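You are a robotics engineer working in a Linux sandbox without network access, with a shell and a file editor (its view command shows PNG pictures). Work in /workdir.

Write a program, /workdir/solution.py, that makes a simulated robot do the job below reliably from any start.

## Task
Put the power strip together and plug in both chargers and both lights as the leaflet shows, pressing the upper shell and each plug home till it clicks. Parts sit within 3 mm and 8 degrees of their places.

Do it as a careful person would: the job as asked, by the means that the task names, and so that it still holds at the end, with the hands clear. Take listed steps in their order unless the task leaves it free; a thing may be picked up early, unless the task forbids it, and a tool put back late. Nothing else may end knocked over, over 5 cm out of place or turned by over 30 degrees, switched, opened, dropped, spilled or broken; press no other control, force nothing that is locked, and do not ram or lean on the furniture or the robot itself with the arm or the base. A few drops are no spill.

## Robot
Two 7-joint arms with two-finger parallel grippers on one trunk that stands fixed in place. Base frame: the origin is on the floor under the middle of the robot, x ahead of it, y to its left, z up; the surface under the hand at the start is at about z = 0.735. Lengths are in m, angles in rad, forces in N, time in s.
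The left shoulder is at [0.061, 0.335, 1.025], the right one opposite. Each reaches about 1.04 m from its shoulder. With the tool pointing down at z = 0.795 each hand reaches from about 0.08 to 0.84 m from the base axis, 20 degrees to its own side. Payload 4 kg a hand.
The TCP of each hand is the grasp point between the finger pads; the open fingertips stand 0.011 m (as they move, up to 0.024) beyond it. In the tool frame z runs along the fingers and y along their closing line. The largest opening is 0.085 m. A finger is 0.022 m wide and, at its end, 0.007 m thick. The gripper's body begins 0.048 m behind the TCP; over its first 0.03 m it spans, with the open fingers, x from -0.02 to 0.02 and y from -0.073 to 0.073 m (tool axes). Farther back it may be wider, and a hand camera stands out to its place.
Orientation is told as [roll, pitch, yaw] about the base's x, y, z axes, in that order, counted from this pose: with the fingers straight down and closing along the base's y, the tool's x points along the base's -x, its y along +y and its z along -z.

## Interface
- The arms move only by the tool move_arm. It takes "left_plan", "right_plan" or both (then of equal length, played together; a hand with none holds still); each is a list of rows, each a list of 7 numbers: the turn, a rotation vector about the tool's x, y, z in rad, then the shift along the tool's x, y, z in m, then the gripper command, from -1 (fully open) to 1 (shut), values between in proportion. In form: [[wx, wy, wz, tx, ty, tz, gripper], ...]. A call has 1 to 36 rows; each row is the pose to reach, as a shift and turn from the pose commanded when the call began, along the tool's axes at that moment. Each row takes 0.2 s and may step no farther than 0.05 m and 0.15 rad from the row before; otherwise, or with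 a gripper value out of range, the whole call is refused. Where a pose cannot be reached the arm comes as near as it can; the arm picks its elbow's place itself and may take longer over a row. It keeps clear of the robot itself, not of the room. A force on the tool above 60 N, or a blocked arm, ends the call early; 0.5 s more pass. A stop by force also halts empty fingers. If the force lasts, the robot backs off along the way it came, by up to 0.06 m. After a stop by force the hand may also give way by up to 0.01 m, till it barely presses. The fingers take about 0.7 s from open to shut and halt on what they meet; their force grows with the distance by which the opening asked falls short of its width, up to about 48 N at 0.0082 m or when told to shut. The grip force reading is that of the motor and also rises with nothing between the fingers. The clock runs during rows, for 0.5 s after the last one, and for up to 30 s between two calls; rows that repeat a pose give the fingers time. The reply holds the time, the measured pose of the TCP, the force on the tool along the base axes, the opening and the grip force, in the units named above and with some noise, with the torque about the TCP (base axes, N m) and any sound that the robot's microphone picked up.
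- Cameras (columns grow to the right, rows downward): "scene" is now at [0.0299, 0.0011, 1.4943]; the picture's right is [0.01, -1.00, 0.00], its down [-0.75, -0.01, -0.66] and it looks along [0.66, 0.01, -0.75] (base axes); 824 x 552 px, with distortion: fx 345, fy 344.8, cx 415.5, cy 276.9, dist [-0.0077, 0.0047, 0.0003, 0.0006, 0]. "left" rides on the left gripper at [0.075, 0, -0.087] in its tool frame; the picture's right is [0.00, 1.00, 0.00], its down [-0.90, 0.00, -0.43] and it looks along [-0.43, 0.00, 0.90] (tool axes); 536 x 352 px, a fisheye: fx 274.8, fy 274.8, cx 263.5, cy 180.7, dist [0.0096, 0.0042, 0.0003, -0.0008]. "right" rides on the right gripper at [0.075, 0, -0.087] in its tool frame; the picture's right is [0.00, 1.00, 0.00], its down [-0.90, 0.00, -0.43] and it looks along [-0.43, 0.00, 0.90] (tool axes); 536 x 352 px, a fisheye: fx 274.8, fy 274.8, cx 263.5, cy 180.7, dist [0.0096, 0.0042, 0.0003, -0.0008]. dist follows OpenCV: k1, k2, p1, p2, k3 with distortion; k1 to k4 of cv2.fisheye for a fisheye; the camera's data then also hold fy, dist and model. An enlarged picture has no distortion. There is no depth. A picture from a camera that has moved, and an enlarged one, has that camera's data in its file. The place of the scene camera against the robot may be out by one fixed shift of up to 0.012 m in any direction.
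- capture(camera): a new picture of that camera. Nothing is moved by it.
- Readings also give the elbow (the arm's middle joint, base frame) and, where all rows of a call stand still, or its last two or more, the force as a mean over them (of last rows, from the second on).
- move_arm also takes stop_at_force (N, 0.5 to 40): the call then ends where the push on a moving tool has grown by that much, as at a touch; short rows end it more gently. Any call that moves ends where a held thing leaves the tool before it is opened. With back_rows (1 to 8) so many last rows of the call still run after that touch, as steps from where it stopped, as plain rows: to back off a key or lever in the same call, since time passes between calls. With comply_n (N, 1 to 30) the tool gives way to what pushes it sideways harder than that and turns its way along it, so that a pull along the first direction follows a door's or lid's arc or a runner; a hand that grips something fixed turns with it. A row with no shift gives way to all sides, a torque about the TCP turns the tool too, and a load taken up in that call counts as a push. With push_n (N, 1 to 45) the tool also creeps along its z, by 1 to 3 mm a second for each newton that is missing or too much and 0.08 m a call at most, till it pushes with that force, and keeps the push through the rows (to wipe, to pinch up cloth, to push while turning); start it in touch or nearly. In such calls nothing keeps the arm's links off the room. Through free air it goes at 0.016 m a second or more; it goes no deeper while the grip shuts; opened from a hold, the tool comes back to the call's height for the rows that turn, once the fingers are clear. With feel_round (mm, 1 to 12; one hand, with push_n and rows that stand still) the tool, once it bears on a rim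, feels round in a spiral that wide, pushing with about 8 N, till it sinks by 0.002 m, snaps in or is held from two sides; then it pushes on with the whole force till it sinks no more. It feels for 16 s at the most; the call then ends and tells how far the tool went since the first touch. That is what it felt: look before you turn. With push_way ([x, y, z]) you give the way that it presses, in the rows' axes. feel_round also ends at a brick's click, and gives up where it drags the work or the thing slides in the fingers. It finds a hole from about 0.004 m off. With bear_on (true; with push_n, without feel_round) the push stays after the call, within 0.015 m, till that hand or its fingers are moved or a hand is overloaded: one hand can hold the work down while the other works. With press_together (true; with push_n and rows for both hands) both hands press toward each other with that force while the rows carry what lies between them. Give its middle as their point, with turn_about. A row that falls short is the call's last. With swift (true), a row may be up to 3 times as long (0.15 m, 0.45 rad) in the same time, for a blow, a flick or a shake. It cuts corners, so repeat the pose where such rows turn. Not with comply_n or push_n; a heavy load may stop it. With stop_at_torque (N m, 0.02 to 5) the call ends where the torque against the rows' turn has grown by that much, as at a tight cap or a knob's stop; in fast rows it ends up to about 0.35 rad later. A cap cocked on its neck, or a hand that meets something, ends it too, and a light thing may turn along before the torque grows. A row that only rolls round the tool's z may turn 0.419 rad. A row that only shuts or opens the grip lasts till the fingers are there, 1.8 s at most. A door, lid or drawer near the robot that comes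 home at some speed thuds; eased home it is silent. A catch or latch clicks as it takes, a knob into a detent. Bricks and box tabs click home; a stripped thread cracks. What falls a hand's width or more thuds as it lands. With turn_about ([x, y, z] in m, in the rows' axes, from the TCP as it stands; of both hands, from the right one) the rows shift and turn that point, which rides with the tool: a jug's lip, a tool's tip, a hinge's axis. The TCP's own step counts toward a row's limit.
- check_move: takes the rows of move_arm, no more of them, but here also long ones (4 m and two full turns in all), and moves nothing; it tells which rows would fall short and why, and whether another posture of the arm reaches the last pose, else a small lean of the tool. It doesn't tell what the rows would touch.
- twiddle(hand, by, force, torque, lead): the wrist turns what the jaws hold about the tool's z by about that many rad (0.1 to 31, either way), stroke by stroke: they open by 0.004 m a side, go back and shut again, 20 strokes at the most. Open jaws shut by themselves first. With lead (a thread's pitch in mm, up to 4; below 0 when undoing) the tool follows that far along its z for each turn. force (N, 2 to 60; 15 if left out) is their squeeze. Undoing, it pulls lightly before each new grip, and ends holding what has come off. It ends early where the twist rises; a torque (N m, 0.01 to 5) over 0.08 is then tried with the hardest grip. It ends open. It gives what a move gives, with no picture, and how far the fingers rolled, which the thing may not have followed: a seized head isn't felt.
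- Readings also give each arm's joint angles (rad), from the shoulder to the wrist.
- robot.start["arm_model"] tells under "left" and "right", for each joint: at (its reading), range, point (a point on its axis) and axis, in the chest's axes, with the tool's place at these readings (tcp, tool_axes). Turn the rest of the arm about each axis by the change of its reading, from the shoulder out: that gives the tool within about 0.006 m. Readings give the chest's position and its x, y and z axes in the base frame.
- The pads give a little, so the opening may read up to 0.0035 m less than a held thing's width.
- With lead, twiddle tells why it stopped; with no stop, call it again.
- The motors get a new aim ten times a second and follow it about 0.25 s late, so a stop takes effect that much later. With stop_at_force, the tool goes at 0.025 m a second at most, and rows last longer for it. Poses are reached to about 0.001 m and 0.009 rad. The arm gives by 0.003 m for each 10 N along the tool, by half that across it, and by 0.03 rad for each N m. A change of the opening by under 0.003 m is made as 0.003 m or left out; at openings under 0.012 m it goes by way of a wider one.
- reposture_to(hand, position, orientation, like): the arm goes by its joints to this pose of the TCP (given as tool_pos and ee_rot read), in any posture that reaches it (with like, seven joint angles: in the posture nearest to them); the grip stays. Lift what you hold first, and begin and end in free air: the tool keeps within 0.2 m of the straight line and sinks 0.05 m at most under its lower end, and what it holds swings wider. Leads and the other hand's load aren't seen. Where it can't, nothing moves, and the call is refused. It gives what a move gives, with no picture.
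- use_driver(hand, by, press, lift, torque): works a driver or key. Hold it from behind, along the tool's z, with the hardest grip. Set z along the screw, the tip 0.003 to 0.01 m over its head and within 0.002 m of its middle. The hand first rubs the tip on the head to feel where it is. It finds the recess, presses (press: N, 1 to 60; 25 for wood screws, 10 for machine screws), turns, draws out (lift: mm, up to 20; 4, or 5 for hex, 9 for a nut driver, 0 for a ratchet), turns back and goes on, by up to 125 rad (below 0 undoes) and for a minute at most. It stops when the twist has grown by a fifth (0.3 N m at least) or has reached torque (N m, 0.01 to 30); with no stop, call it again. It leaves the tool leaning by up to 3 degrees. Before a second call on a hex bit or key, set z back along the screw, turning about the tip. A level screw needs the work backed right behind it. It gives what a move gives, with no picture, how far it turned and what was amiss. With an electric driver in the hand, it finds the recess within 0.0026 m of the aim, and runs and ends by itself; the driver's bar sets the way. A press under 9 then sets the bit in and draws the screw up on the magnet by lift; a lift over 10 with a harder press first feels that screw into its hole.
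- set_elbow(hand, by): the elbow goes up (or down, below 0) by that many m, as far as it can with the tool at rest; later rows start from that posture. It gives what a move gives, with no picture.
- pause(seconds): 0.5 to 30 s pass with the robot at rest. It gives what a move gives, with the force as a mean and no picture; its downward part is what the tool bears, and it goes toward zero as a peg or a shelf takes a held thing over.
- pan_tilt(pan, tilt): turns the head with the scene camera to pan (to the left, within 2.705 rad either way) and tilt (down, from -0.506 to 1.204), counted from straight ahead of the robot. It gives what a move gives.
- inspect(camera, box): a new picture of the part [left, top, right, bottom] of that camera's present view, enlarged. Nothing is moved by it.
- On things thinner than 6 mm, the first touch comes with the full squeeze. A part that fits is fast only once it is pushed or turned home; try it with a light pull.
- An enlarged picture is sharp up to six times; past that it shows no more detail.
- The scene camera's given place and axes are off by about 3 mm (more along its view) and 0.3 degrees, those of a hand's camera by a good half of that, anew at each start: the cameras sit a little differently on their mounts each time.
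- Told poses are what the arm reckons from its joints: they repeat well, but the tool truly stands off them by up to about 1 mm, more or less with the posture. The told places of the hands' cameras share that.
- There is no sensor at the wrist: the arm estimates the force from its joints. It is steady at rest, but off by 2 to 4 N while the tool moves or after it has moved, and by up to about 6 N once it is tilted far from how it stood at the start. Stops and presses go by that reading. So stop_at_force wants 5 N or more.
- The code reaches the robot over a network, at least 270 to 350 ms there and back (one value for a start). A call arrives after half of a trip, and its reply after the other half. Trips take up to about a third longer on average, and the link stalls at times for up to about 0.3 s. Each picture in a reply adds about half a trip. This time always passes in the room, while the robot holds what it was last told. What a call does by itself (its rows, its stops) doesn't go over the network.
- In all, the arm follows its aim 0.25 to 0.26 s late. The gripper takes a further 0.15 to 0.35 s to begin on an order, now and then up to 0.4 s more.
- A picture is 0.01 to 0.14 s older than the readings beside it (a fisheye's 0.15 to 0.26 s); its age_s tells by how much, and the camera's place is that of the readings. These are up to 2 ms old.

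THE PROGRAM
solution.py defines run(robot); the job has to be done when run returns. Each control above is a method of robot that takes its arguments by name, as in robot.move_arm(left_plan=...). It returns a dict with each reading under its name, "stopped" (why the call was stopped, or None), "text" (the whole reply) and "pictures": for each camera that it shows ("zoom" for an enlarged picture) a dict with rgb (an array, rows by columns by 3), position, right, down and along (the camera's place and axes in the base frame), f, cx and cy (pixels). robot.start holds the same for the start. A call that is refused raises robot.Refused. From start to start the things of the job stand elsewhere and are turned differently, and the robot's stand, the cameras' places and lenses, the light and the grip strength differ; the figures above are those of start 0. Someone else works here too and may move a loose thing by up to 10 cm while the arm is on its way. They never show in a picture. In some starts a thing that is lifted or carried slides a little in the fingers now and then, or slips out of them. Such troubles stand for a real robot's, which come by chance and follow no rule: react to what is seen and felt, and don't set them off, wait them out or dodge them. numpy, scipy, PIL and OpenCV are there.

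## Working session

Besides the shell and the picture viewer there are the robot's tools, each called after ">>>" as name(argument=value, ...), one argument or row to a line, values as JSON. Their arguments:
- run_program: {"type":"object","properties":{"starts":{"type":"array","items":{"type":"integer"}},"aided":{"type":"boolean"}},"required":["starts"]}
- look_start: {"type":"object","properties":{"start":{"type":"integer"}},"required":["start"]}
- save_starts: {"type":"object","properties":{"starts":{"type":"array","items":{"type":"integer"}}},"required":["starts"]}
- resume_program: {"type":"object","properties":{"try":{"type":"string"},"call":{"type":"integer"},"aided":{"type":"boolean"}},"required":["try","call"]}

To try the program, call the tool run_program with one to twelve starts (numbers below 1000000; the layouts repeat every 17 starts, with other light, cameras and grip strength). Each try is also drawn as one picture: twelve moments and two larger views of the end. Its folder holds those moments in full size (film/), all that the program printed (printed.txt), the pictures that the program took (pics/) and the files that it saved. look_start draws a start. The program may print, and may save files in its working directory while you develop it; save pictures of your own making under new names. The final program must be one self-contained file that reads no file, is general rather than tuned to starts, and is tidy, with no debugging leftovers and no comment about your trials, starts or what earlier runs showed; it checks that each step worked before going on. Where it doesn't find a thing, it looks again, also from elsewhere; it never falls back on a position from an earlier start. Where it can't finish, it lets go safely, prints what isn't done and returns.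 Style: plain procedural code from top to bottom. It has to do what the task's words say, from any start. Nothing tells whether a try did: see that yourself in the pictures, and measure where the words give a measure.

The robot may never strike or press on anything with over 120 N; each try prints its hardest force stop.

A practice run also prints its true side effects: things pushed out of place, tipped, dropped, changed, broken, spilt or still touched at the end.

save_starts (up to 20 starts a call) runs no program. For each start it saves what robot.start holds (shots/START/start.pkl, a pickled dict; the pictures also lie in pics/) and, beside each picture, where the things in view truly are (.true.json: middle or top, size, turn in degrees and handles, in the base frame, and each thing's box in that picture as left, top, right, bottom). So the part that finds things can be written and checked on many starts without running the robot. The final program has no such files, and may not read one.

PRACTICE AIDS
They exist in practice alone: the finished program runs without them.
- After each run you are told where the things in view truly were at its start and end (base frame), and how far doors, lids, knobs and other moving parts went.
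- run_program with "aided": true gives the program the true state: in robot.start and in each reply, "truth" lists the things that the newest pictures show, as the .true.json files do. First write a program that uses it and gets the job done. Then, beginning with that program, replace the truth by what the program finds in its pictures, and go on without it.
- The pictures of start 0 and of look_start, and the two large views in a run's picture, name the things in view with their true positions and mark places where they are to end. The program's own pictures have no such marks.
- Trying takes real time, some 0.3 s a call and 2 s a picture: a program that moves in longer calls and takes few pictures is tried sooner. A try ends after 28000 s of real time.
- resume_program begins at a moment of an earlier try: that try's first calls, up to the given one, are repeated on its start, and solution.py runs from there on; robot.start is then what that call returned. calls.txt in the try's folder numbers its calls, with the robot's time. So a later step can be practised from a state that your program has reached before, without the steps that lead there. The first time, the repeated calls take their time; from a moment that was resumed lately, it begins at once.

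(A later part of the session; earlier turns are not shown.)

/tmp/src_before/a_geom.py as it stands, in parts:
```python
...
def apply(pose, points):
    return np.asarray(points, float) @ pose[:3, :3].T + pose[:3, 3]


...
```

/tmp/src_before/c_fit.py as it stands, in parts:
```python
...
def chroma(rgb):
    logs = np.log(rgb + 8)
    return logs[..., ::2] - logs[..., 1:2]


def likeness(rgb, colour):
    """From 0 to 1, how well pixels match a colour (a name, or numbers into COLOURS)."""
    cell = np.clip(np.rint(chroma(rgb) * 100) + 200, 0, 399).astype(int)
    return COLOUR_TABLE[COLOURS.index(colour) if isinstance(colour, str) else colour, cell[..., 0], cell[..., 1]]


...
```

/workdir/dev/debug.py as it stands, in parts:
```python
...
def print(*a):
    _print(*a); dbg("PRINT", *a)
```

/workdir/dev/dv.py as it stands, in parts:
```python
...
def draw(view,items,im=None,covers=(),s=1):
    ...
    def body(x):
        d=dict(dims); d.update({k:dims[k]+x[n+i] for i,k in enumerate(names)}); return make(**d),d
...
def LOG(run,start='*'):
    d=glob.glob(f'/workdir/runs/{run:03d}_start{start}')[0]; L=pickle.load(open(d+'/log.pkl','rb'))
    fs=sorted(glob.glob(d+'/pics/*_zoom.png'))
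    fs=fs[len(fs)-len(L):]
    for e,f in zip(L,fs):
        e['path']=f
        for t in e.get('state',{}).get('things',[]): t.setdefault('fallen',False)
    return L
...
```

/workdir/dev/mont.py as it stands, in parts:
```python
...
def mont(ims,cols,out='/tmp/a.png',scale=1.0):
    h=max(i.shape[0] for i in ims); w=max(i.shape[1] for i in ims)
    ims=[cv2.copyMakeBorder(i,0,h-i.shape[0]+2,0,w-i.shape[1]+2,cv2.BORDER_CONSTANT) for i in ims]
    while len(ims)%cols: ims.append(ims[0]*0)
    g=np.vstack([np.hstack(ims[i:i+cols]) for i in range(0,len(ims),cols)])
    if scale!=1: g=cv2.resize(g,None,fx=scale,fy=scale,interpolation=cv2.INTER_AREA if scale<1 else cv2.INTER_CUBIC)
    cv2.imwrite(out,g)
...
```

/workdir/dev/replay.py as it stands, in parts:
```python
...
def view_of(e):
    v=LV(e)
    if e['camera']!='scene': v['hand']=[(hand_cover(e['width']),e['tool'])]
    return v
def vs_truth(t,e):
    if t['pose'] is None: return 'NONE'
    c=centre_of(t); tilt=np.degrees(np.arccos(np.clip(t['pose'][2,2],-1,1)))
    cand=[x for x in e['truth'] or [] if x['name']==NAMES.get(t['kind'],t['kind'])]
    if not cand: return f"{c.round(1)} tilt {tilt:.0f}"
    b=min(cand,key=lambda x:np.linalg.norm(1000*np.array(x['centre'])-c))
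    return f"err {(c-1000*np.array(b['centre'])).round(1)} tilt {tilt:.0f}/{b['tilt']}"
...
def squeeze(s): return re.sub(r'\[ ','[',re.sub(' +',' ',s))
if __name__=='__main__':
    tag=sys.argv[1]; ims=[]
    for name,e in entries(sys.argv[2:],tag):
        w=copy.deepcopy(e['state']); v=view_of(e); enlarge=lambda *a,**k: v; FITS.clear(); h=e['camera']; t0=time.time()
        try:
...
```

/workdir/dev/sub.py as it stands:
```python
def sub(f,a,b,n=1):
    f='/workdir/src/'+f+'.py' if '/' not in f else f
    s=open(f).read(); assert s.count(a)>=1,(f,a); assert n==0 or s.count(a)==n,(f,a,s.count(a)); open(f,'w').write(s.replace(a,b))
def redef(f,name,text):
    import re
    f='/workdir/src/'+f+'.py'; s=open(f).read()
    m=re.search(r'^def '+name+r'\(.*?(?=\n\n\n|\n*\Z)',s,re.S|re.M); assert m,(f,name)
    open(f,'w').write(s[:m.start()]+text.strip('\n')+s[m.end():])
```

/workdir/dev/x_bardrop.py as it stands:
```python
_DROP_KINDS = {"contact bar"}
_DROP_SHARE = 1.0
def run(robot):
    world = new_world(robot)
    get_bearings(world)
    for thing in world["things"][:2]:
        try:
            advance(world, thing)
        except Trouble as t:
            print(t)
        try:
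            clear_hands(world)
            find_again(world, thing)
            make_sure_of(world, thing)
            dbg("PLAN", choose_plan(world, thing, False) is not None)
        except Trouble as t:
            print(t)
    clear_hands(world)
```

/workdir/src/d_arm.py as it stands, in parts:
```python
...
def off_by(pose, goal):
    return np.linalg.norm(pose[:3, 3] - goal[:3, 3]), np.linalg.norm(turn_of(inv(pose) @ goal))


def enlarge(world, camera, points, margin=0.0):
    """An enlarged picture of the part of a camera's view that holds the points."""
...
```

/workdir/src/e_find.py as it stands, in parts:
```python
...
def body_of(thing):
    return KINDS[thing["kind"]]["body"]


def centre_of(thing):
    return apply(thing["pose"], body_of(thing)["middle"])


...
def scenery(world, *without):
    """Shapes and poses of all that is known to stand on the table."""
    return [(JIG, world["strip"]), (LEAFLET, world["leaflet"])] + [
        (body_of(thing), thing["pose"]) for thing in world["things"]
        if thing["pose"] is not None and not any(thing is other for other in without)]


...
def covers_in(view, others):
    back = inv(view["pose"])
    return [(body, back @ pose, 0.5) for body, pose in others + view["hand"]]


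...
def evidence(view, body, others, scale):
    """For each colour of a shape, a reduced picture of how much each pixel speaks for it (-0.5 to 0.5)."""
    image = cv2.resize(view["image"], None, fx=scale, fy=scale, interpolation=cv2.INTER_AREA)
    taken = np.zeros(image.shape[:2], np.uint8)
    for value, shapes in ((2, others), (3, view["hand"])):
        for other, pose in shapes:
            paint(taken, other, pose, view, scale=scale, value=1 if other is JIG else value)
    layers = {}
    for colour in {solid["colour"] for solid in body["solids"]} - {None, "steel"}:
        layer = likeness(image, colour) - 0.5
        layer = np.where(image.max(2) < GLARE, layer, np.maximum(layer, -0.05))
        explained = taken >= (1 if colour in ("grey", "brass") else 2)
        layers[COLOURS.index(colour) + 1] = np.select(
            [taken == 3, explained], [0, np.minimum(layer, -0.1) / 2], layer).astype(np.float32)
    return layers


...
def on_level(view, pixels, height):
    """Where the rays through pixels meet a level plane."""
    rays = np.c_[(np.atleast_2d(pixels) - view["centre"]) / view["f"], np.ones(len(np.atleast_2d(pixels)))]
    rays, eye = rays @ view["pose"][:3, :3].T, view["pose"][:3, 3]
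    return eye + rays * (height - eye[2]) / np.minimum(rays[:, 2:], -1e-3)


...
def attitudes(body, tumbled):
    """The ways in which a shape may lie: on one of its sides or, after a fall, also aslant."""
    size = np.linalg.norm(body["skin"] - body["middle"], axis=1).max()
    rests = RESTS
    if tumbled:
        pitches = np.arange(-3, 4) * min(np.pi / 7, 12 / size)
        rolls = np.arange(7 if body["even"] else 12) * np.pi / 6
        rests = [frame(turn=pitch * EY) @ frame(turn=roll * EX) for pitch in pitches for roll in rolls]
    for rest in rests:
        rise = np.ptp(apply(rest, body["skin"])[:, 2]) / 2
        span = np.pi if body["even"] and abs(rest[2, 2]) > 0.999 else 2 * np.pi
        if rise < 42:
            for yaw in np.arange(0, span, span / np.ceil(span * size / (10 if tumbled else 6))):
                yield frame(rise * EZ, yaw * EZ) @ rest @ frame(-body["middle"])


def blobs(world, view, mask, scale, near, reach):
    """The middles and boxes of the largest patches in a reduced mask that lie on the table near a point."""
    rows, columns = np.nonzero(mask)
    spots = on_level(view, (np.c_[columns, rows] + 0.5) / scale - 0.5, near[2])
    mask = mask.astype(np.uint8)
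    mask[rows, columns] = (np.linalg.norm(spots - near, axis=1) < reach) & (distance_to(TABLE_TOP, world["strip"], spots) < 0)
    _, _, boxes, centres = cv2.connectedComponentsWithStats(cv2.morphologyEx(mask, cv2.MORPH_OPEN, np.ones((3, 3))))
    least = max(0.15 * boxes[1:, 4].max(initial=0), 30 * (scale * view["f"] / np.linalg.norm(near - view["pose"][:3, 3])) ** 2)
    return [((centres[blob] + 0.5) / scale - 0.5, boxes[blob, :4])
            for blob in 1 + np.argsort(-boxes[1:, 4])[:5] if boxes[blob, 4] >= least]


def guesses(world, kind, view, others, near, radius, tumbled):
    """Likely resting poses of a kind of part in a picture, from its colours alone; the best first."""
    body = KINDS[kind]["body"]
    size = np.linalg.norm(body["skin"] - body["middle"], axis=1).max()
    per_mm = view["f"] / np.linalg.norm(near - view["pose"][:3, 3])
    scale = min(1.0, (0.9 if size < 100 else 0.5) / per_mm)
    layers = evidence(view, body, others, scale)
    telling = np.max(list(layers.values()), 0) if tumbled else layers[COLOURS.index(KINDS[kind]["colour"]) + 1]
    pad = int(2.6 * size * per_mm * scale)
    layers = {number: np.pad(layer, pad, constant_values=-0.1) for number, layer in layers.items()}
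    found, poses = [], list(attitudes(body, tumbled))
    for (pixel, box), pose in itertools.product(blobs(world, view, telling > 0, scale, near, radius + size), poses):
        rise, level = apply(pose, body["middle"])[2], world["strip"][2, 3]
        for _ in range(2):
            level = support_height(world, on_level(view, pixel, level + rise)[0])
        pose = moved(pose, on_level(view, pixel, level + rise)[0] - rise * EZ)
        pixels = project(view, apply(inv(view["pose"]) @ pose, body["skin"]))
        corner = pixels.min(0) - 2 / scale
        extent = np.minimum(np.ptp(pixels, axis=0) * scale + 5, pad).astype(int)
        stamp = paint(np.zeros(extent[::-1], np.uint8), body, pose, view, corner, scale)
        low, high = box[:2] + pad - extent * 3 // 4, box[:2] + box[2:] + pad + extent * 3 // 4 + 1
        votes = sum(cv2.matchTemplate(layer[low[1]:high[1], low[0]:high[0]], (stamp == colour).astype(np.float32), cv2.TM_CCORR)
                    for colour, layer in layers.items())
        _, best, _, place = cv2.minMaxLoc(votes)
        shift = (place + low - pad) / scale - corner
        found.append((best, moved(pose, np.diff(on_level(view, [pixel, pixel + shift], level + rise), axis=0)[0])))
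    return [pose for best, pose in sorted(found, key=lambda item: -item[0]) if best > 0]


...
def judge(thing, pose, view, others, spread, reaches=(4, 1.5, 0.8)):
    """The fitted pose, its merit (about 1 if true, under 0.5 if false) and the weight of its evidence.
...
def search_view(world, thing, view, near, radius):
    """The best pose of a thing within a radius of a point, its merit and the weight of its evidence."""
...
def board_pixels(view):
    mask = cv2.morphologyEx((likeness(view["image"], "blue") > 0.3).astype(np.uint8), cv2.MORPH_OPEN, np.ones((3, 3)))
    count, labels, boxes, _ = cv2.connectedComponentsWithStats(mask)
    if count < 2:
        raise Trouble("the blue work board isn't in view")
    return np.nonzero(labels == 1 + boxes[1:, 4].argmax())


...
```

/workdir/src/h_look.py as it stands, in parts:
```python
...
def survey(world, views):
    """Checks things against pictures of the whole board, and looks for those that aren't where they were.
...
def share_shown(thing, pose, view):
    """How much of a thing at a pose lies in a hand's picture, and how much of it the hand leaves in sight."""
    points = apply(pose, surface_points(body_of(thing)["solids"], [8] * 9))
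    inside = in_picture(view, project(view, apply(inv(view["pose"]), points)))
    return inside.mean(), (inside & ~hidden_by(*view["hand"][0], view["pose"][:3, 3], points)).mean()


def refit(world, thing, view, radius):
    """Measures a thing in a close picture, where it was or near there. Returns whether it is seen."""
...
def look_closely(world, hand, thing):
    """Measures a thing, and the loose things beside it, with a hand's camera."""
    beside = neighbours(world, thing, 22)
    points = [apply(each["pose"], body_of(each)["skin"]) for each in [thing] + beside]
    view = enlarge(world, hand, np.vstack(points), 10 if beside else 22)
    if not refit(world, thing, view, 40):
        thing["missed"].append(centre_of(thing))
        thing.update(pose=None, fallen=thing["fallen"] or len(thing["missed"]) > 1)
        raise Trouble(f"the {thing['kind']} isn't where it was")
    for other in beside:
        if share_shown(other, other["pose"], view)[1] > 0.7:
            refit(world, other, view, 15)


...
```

View /tmp/a.png

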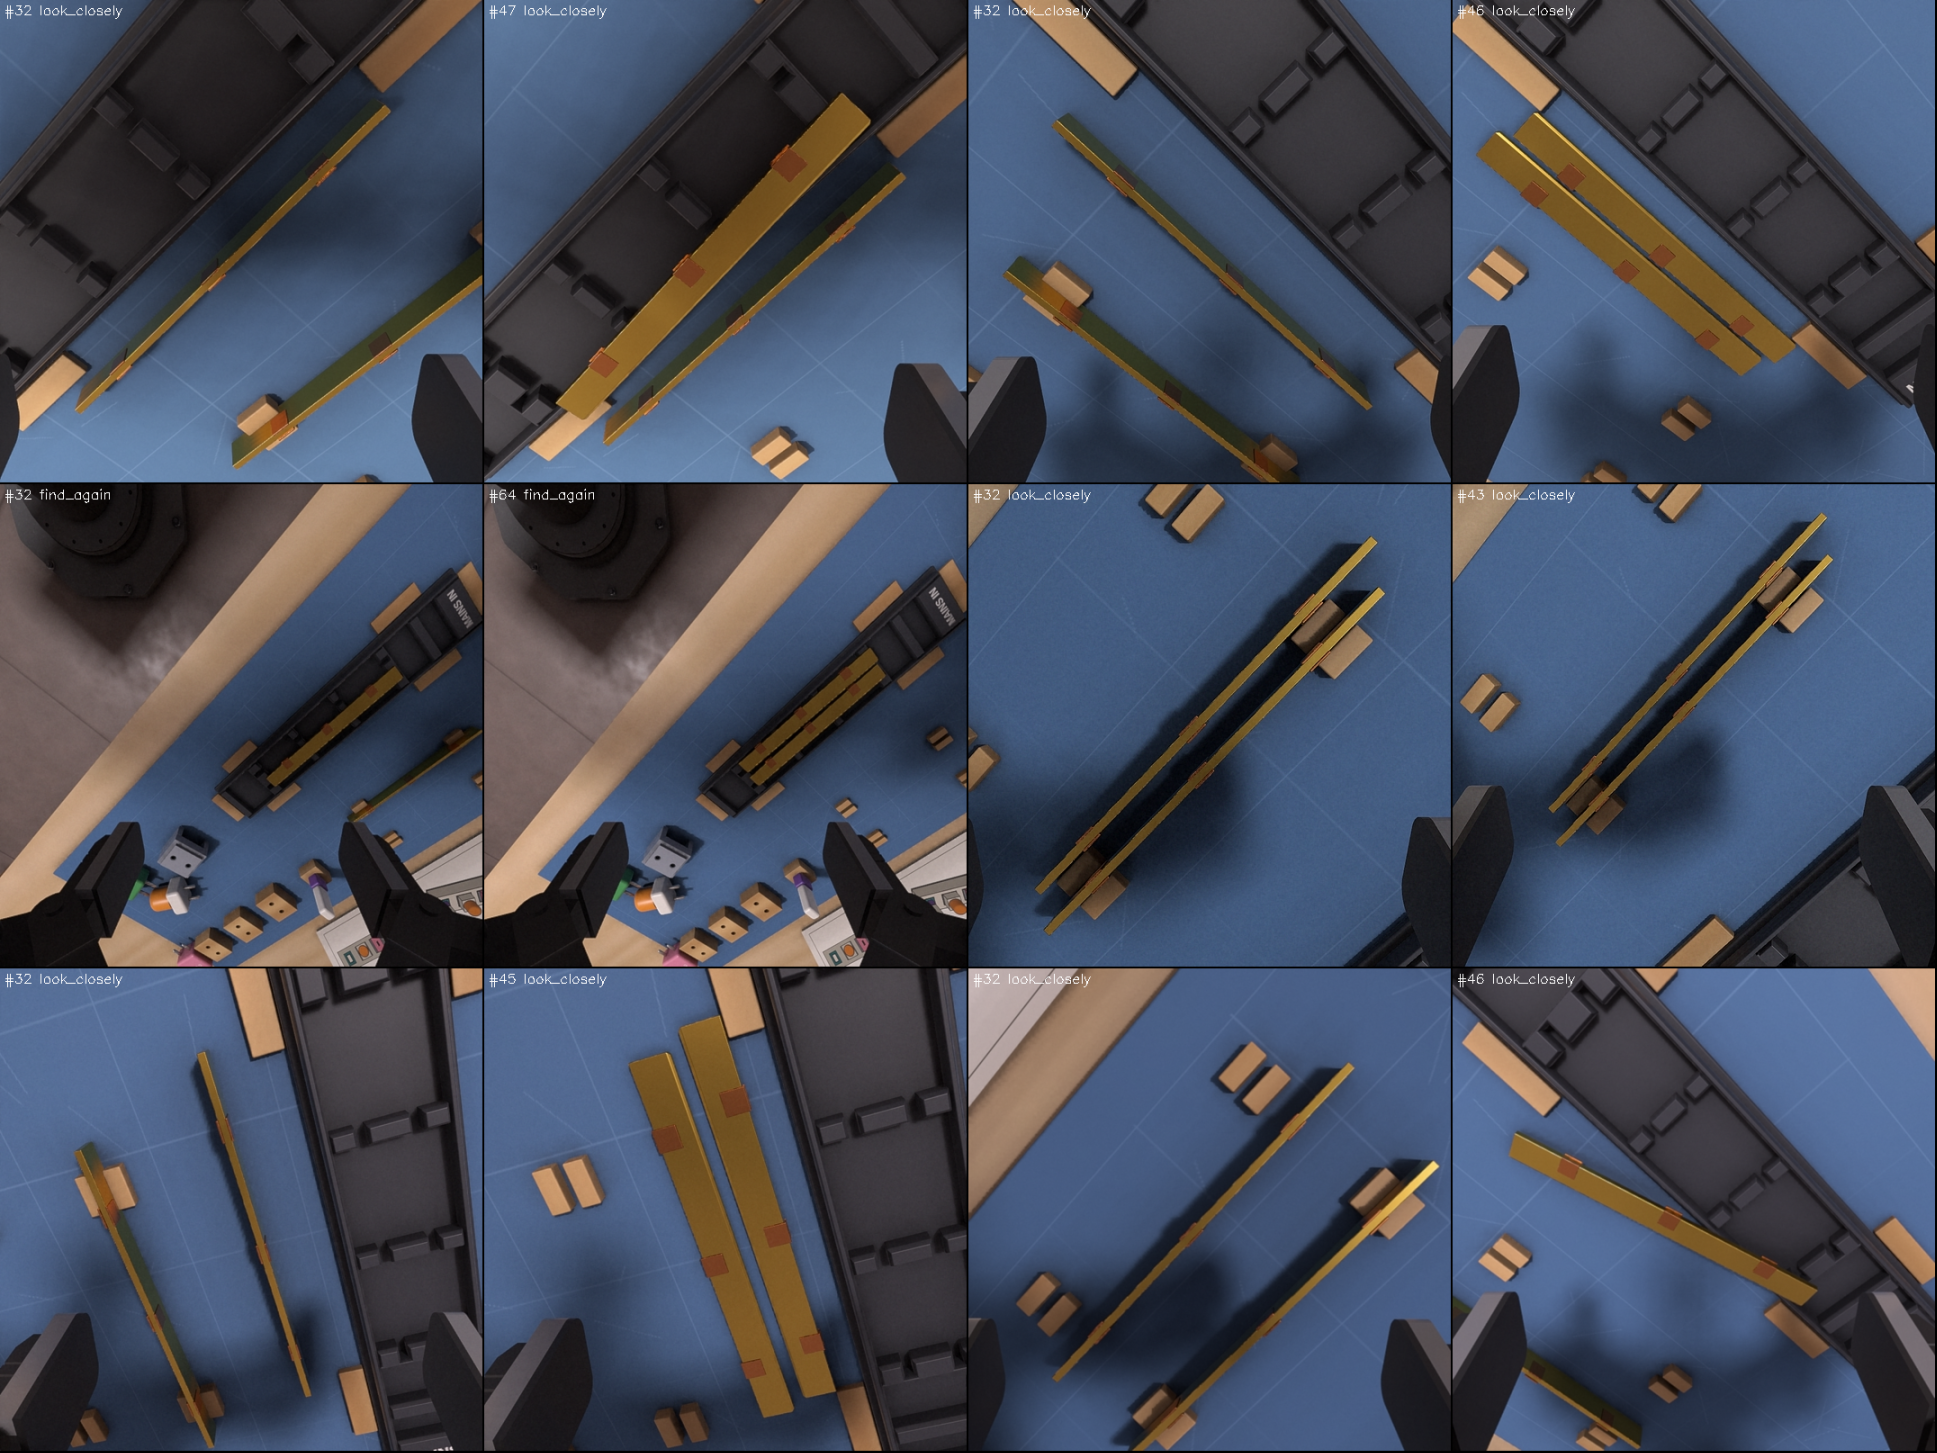

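```bash
cd /workdir
cat > dev/t_bar.py <<'EOF'
# t_bar.py : search for fallen bars in the logged pictures of run 19
exec(open('/workdir/dev/replay.py').read().split("if __name__")[0])
from multiprocessing import Pool
def job(s):
    out=[]; L=LOG(19,s); nfind=0
    for i,e in enumerate(L):
        w=copy.deepcopy(e['state']); bars=[t for t in w['things'][:2] if t['fallen']]
        if not bars or e['tag'] not in sys.argv[1]: continue
        v=view_of(e); globals()['enlarge']=lambda *a,**k: v; t0=time.time()
        if e['tag']=='scene_views':
            if L[i-1]['tag']!='scene_views': continue
            survey(w,[view_of(L[i-1]),v]); res=[vs_truth(t,e) for t in bars]
        elif e['tag']=='find_again':
            nfind+=1
            if nfind%8 not in (1,2): continue
            t=bars[-1]; r=search_view(w,t,v,apply(w['strip'],(0,0,15)),200); t['pose']=r[0]; res=[vs_truth(t,e),np.round(r[1:],2)]
        else:
            p0=e['fits'][0][2]; t=min([t for t in w['things'][:2] if t['pose'] is not None],key=lambda t:off_by(t['pose'],p0)[0])
            if not t['fallen']: continue
            try: look_closely(w,e['camera'],t); res=[vs_truth(t,e),t['flat'],t['pose'][:3,2].round(1)]
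            except Trouble as x: res=['TROUBLE']
        out.append(squeeze(f"{s}:{i} {e['tag']} {res} {time.time()-t0:.1f}s"))
    return out
if __name__=='__main__':
    with Pool(2) as p: print('\n'.join(sum(p.map(job,range(40,46)),[])))
EOF
python3 - <<'EOF'
exec(open('/workdir/dev/replay.py').read().split("if __name__")[0])
for s in (44,43):
    e=[e for e in LOG(19,s) if e['tag']=='look_closely' and e['width']>80][0]
    w=e['state']; t=w['things'][0]; v=view_of(e); o=scenery(w,t)
    print(s,[ (x['centre'],x['tilt']) for x in e['truth'] if 'bar' in x['name']])
    for tum in (False,True):
        g=guesses(w,'contact bar',v,o,centre_of(t),40,tum); print(len(g))
        for p in g[:6]:
            r=judge(t,p,v,o,(4,4,4,10,10,10),(5,2,1)); print('  ',vs_truth(dict(t,pose=p),e),'->',vs_truth(dict(t,pose=r[0]),e),np.round(r[1:],2))
    r=search_view(w,t,v,centre_of(t),40); print(r[1:], r[0] is not None and (vs_truth(dict(t,pose=r[0]),e),share_shown(t,r[0],v)))
EOF
```

```text
44 [([0.715, 0.105, 0.751], 0), ([0.664, 0.086, 0.751], 0)]
0
0
(0.0, 0.0) False
43 [([0.715, 0.055, 0.751], 0), ([0.726, 0.046, 0.751], 0)]
0
0
(0.0, 0.0) False
```

```bash
cd /workdir && cat > /tmp/e.py <<'EOF'
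exec(open('/workdir/dev/sub.py').read())
sub('e_find','''def blobs(world, view, mask, scale, near, reach):
    """The middles and boxes of the largest patches in a reduced mask that lie on the table near a point."""
    rows, columns = np.nonzero(mask)
    spots = on_level(view, (np.c_[columns, rows] + 0.5) / scale - 0.5, near[2])
    mask = mask.astype(np.uint8)
''','''def blobs(world, view, mask, scale, near, reach):
    """The middles and boxes of the largest patches in a reduced mask that lie on the table near a point."""
    rows, columns = np.nonzero(mask)
    spots = on_level(view, (np.c_[columns, rows] + 0.5) / scale - 0.5, near[2])
''')
sub('e_find','cv2.connectedComponentsWithStats(cv2.morphologyEx(mask, cv2.MORPH_OPEN, np.ones((3, 3))))\n    least','cv2.connectedComponentsWithStats(mask)\n    least')
sub('e_find','''    pad = int(2.6''','''    finest = 2 if np.ptp(body["skin"], axis=0).min() < 5 else 3
    mask = cv2.morphologyEx(np.uint8(telling > 0), cv2.MORPH_OPEN, np.ones((finest, finest)))
    pad = int(2.6''')
sub('e_find','blobs(world, view, telling > 0,','blobs(world, view, mask,')
sub('e_find','''        explained = taken >= (1 if colour in ("grey", "brass") else 2)
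''','''        if colour == "brass":
            layer = np.where(taken == 1, likeness(image, "yellow") - 0.5, layer)
        explained = taken >= (1 if colour == "grey" else 2)
''')
sub('h_look','''    view = enlarge(world, hand, np.vstack(points), 10 if beside else 22)
    if not refit(world, thing, view, 40):''','''    unsure = thing["fallen"] and not thing["measured"]
    view = enlarge(world, hand, np.vstack(points), 45 if unsure else 10 if beside else 22)
    if not refit(world, thing, view, 60 if unsure else 40):''')
EOF
python3 /tmp/e.py; python3 dev/t_bar.py scene_views,find_again,look_closely
```

```text
40:11 scene_views ['err [-0.1 0.3 -0.1] tilt 0/0'] 7.0s
40:12 look_closely ['err [0.7 -0.4 -0.3] tilt 0/0', True, array([-0., -0., 1.])] 0.3s
40:15 scene_views ['err [0.7 -0.4 -0.3] tilt 0/0', 'NONE'] 11.9s
40:16 look_closely ['err [0.7 0.3 0. ] tilt 90/90', False, array([1. , 0.1, 0. ])] 3.4s
41:11 scene_views ['err [-2.1 1. 1.7] tilt 64/0'] 7.0s
41:12 look_closely ['err [0.3 0.4 -0.3] tilt 0/0', True, array([-0., 0., 1.])] 16.8s
41:15 scene_views ['err [-8.7 0.4 5.7] tilt 0/90', 'err [-30.4 -4.2 39.8] tilt 28/90'] 7.5s
41:16 look_closely ['err [0.6 -0.5 0.1] tilt 90/90', True, array([-1., -0., 0.])] 12.6s
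42:11 scene_views ['NONE'] 26.3s
42:12 find_again ['NONE', array([0., 0.])] 0.1s
42:13 find_again ['err [-1.1 4.7 27.2] tilt 64/90', array([0.93, 74.42])] 3.3s
42:22 scene_views ['NONE', 'NONE'] 53.5s
42:23 find_again ['NONE', array([0., 0.])] 0.1s
42:24 find_again ['err [0.5 4.5 26.5] tilt 115/90', array([1. , 109.1])] 3.5s
43:11 scene_views ['err [2.3 0.9 -3.5] tilt 66/0'] 23.7s
43:12 look_closely ['err [-0.6 1. -0.3] tilt 0/0', True, array([-0., 0., 1.])] 3.5s
43:15 scene_views ['err [2. -8. 8.5] tilt 67/0'] 20.1s
44:11 scene_views ['err [2.1 1.5 -3.4] tilt 63/0'] 7.3s
44:12 look_closely ['TROUBLE'] 2.6s
44:15 scene_views ['err [2.2 0.9 -1.2] tilt 82/90', 'err [-3.6 1.5 5.5] tilt 5/90'] 18.2s
44:16 look_closely ['err [1.1 1.5 0. ] tilt 90/90', True, array([1., 0., 0.])] 10.6s
45:11 scene_views ['err [-0.2 1. -0. ] tilt 0/0'] 6.7s
45:12 look_closely ['err [0.3 0.4 -0.2] tilt 0/0', True, array([0., 0., 1.])] 0.2s
45:15 scene_views ['err [0.3 0.4 -0.2] tilt 0/0', 'err [-24.6 -1.8 30.2] tilt 64/74'] 25.4s
45:16 look_closely ['err [3.8 0.6 -7.5] tilt 71/74', False, array([-0.9, -0.3, 0.3])] 3.9s
```

```bash
cd /workdir && python3 - <<'EOF'
exec(open('/workdir/dev/sub.py').read())
sub('e_find','min(np.pi / 7, 12 / size)','(np.pi / 7 if size < 50 else 5 / size)')
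EOF
python3 - <<'EOF'
exec(open('/workdir/dev/replay.py').read().split("if __name__")[0])
ims=[]
for s,i in ((44,12),(45,16),(42,13),(42,11)):
    e=LOG(19,s)[i]
    w=e['state']; t=[t for t in w['things'][:2] if t['fallen']][-1]; v=view_of(e); o=scenery(w,t)
    near=centre_of(t) if t['pose'] is not None else apply(w['strip'],(0,0,15))
    print(s,[ (x['centre'],x['tilt']) for x in e['truth'] if 'bar' in x['name']])
    for tum in (False,True):
        g=guesses(w,'contact bar',v,o,near,100,tum); print(len(g))
        for p in g[:3]:
            r=judge(t,p,v,o,(4,4,4,10,10,10),(5,2,1)); print('  ',vs_truth(dict(t,pose=p),e),'->',vs_truth(dict(t,pose=r[0]),e),np.round(r[1:],2))
    r=search_view(w,t,v,near,100); print(np.round(r[1:],2), r[0] is not None and (vs_truth(dict(t,pose=r[0]),e),v['hand'] and share_shown(t,r[0],v)))
    im=cv2.imread(e['path']); ims.append(draw(v,[(body_of(t),r[0])],im,covers_in(v,[])) if r[0] is not None else im)
    ev=evidence(v,body_of(t),o,1.0); ims.append(cv2.cvtColor(np.uint8(255*(list(ev.values())[0]+.5)),cv2.COLOR_GRAY2BGR))
mont(ims,4,scale=0.7)
EOF
```

```text
44 [([0.715, 0.105, 0.751], 0), ([0.664, 0.086, 0.751], 0)]
0
0
[0. 0.] False
45 [([0.645, 0.038, 0.754], 74), ([0.754, 0.051, 0.751], 0)]
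12
   err [ 0.8  4.8 -3.5] tilt 0/74 -> err [ 1.1  1.9 -1.7] tilt 11/74 [ 0.73 53.05]
   err [ 0.8  4.8 -3.5] tilt 180/74 -> err [ 1.1  1.9 -1.7] tilt 169/74 [ 0.73 50.01]
   err [ 3.5  5.2 -8.6] tilt 90/74 -> err [  5.5   0.1 -11.1] tilt 102/74 [ 0.83 69.25]
160
   err [-0.3  2.6 -0.6] tilt 120/74 -> err [ 0.7  1.1 -0.2] tilt 118/74 [ 0.84 94.83]
   err [ 1.2  4.5 -3.5] tilt 0/74 -> err [ 0.5  3.1 -1.1] tilt 10/74 [ 0.74 55.11]
   err [ 1.2  4.5 -3.5] tilt 180/74 -> err [ 0.5  3.1 -1.1] tilt 170/74 [ 0.74 51.95]
[ 0.86 98.76] ('err [0.1 1.8 0.7] tilt 61/74', (np.float64(1.0), np.float64(1.0)))
42 [([0.715, 0.055, 0.751], 0), ([0.615, 0.029, 0.757], 90)]
32
   err [ 1.7 -1.6  0.4] tilt 90/90 -> err [0.5 0.3 0.3] tilt 90/90 [ 0.72 28.83]
   err [ 1.7 -1.6  0.4] tilt 90/90 -> err [0.5 0.3 0.3] tilt 90/90 [ 0.72 28.63]
   err [-0.9 -3.   0.4] tilt 90/90 -> err [ 0.1 -3.   1.4] tilt 91/90 [ 0.71 32.85]
451
   err [ 0.3  5.5 20. ] tilt 32/90 -> err [-1.7  7.5 20. ] tilt 35/90 [ 0.68 24.91]
   err [0.9 0.4 8.4] tilt 120/90 -> err [-0.2  2.7  8.8] tilt 116/90 [ 0.81 53.24]
   err [ 1.5 -1.3  3.5] tilt 120/90 -> err [0.2 0.9 4. ] tilt 116/90 [ 0.79 49.84]
[ 0.85 65.47] ('err [-0.6  2.1 16.2] tilt 89/90', (np.float64(1.0), np.float64(0.5833333333333334)))
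42 [([0.715, 0.055, 0.751], 0), ([0.615, 0.029, 0.757], 90)]
0
0
[0. 0.] False
```

View /tmp/a.png

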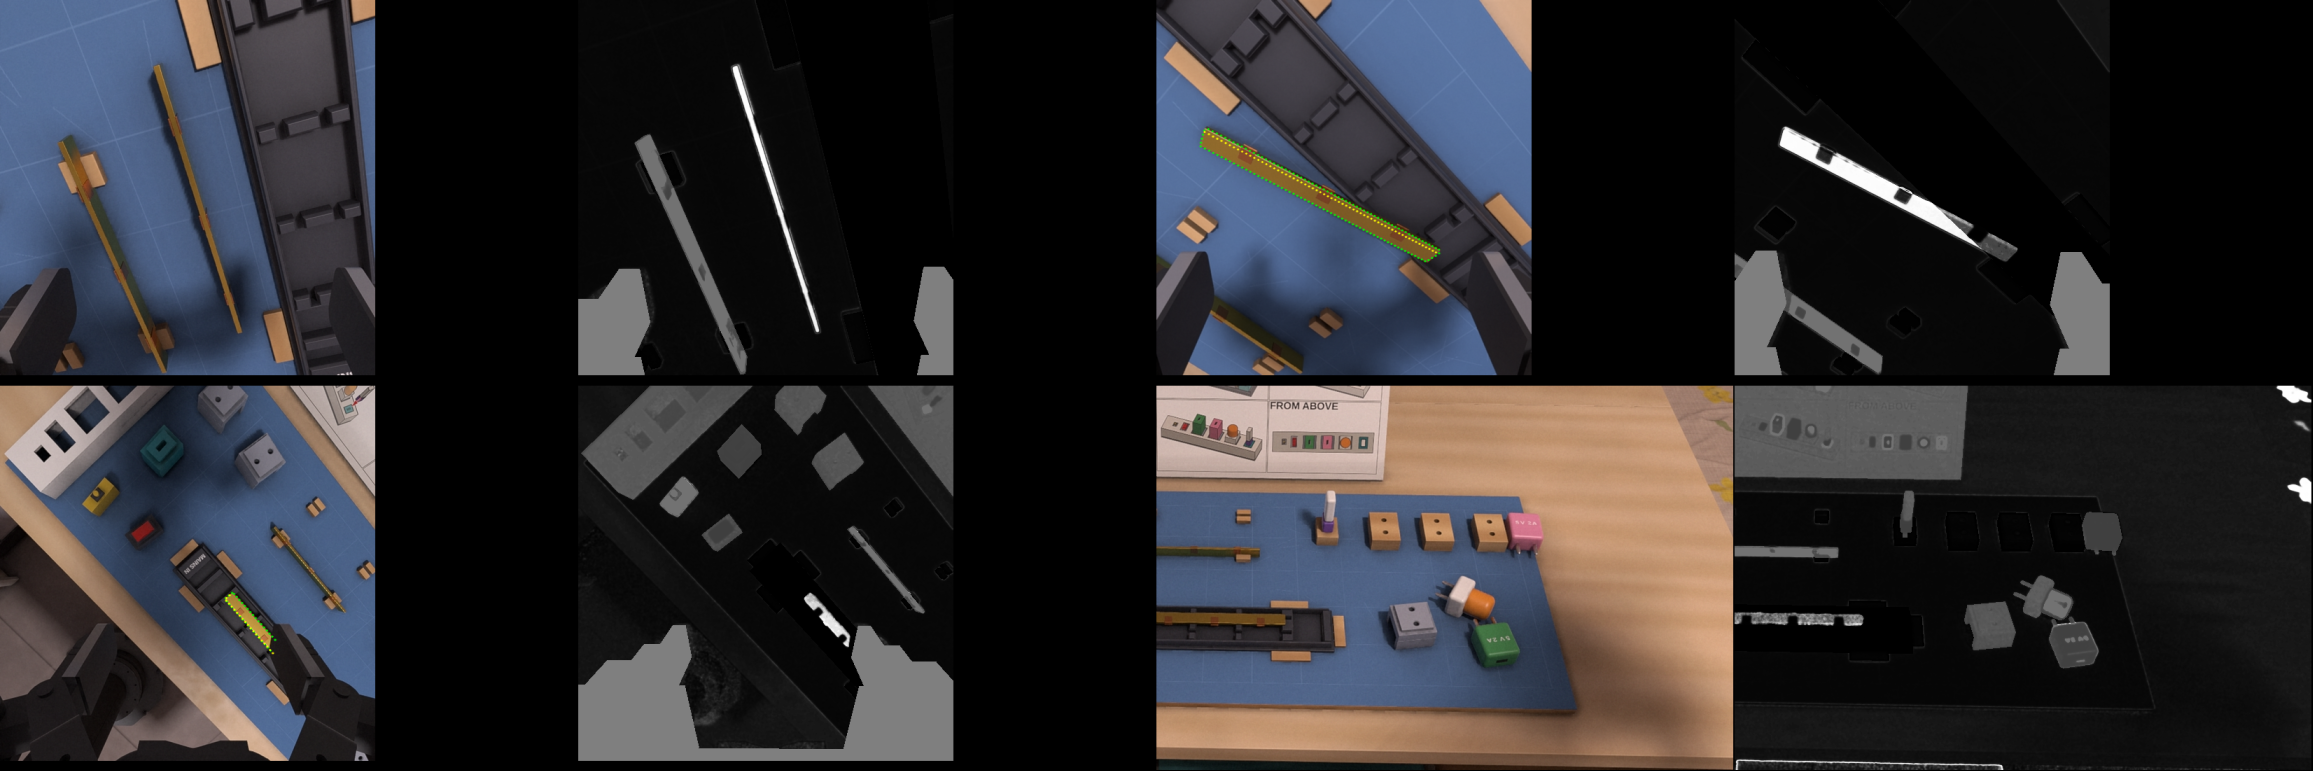

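```bash
cd /workdir && cat > /tmp/e.py <<'EOF'
exec(open('/workdir/dev/sub.py').read())
sub('e_find','''    finest = 2 if np.ptp(body["skin"], axis=0).min() < 5 else 3
    mask = cv2.morphologyEx(np.uint8(telling > 0), cv2.MORPH_OPEN, np.ones((finest, finest)))
''','''    mask = cv2.morphologyEx(np.uint8(telling > 0), cv2.MORPH_OPEN, np.ones((3, 3)))
''')
sub('e_find','''    layers = evidence(view, body, others, scale)
''','''    layers = evidence(view, body, others, scale)
    if tumbled and np.ptp(body["skin"], axis=0).min() < 5:
        layers = {number: cv2.dilate(layer, np.ones((5, 5))) for number, layer in layers.items()}
''')
sub('e_find','''        if colour == "brass":
            layer = np.where(taken == 1, likeness(image, "yellow") - 0.5, layer)
        explained = taken >= (1 if colour == "grey" else 2)
''','''        explained = taken >= np.where(chroma(image)[..., 1] > -0.6, 1 if colour in ("grey", "brass") else 2, 2)
''')
EOF
python3 /tmp/e.py; python3 dev/t_bar.py scene_views,find_again,look_closely
```

```text
40:11 scene_views ['err [-0.1 0.3 -0.1] tilt 0/0'] 8.1s
40:12 look_closely ['err [0.7 -0.4 -0.3] tilt 0/0', True, array([-0., -0., 1.])] 0.2s
40:15 scene_views ['err [0.7 -0.4 -0.3] tilt 0/0', 'err [-0.6 0.4 0.3] tilt 90/90'] 8.2s
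40:16 look_closely ['err [0.6 0.2 -0. ] tilt 90/90', False, array([-1. , -0.1, -0. ])] 5.1s
41:11 scene_views ['err [0.9 0.6 -0. ] tilt 0/0'] 7.4s
41:12 look_closely ['err [0.3 0.4 -0.3] tilt 0/0', True, array([-0., 0., 1.])] 6.1s
41:15 scene_views ['err [-8.7 0.4 5.7] tilt 0/90', 'err [-14.7 0. 21.2] tilt 28/90'] 12.7s
41:16 look_closely ['err [0.6 -0.5 0.1] tilt 90/90', True, array([-1., -0., 0.])] 10.5s
42:11 scene_views ['err [-6.1 0.6 9.1] tilt 0/90'] 8.0s
42:12 find_again ['err [-0.6 -0.7 1.3] tilt 89/90', array([0.84, 106.54])] 4.0s
42:13 find_again ['err [-0. 2.7 5.9] tilt 90/90', array([0.86, 65.38])] 3.2s
42:22 scene_views ['err [-11.8 -1.6 16.6] tilt 13/90', 'err [-6.3 0.7 9.4] tilt 0/90'] 15.5s
42:23 find_again ['err [-2.6 3.8 6.6] tilt 90/90', array([0.79, 87.75])] 4.8s
42:24 find_again ['err [0.2 2.8 19. ] tilt 117/90', array([0.96, 106.09])] 3.9s
43:11 scene_views ['err [1.1 -7.5 9.5] tilt 68/0'] 7.6s
43:12 look_closely ['err [-0.6 1. -0.6] tilt 180/0', True, array([0., -0., -1.])] 8.1s
43:15 scene_views ['err [-4.3 -10.8 11.4] tilt 35/0'] 8.0s
44:11 scene_views ['err [0.9 1.5 -0. ] tilt 0/0'] 7.5s
44:12 look_closely ['err [1.6 2. -1.2] tilt 7/0', False, array([-0.1, -0. , 1. ])] 4.6s
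44:15 scene_views ['err [1.7 0.8 -0.6] tilt 82/90', 'err [-3.1 1.4 6. ] tilt 0/90'] 18.1s
44:16 look_closely ['err [1.1 1.5 0. ] tilt 90/90', True, array([-1., -0., -0.])] 11.8s
45:11 scene_views ['err [-0.2 1. -0. ] tilt 0/0'] 6.7s
45:12 look_closely ['err [0.3 0.4 -0.2] tilt 0/0', True, array([0., 0., 1.])] 0.2s
45:15 scene_views ['err [0.3 0.4 -0.2] tilt 0/0', 'err [1.2 1.6 -4. ] tilt 7/74'] 8.9s
45:16 look_closely ['err [0.7 0.3 -0.9] tilt 110/74', False, array([0.9, 0.3, -0.3])] 5.3s
```

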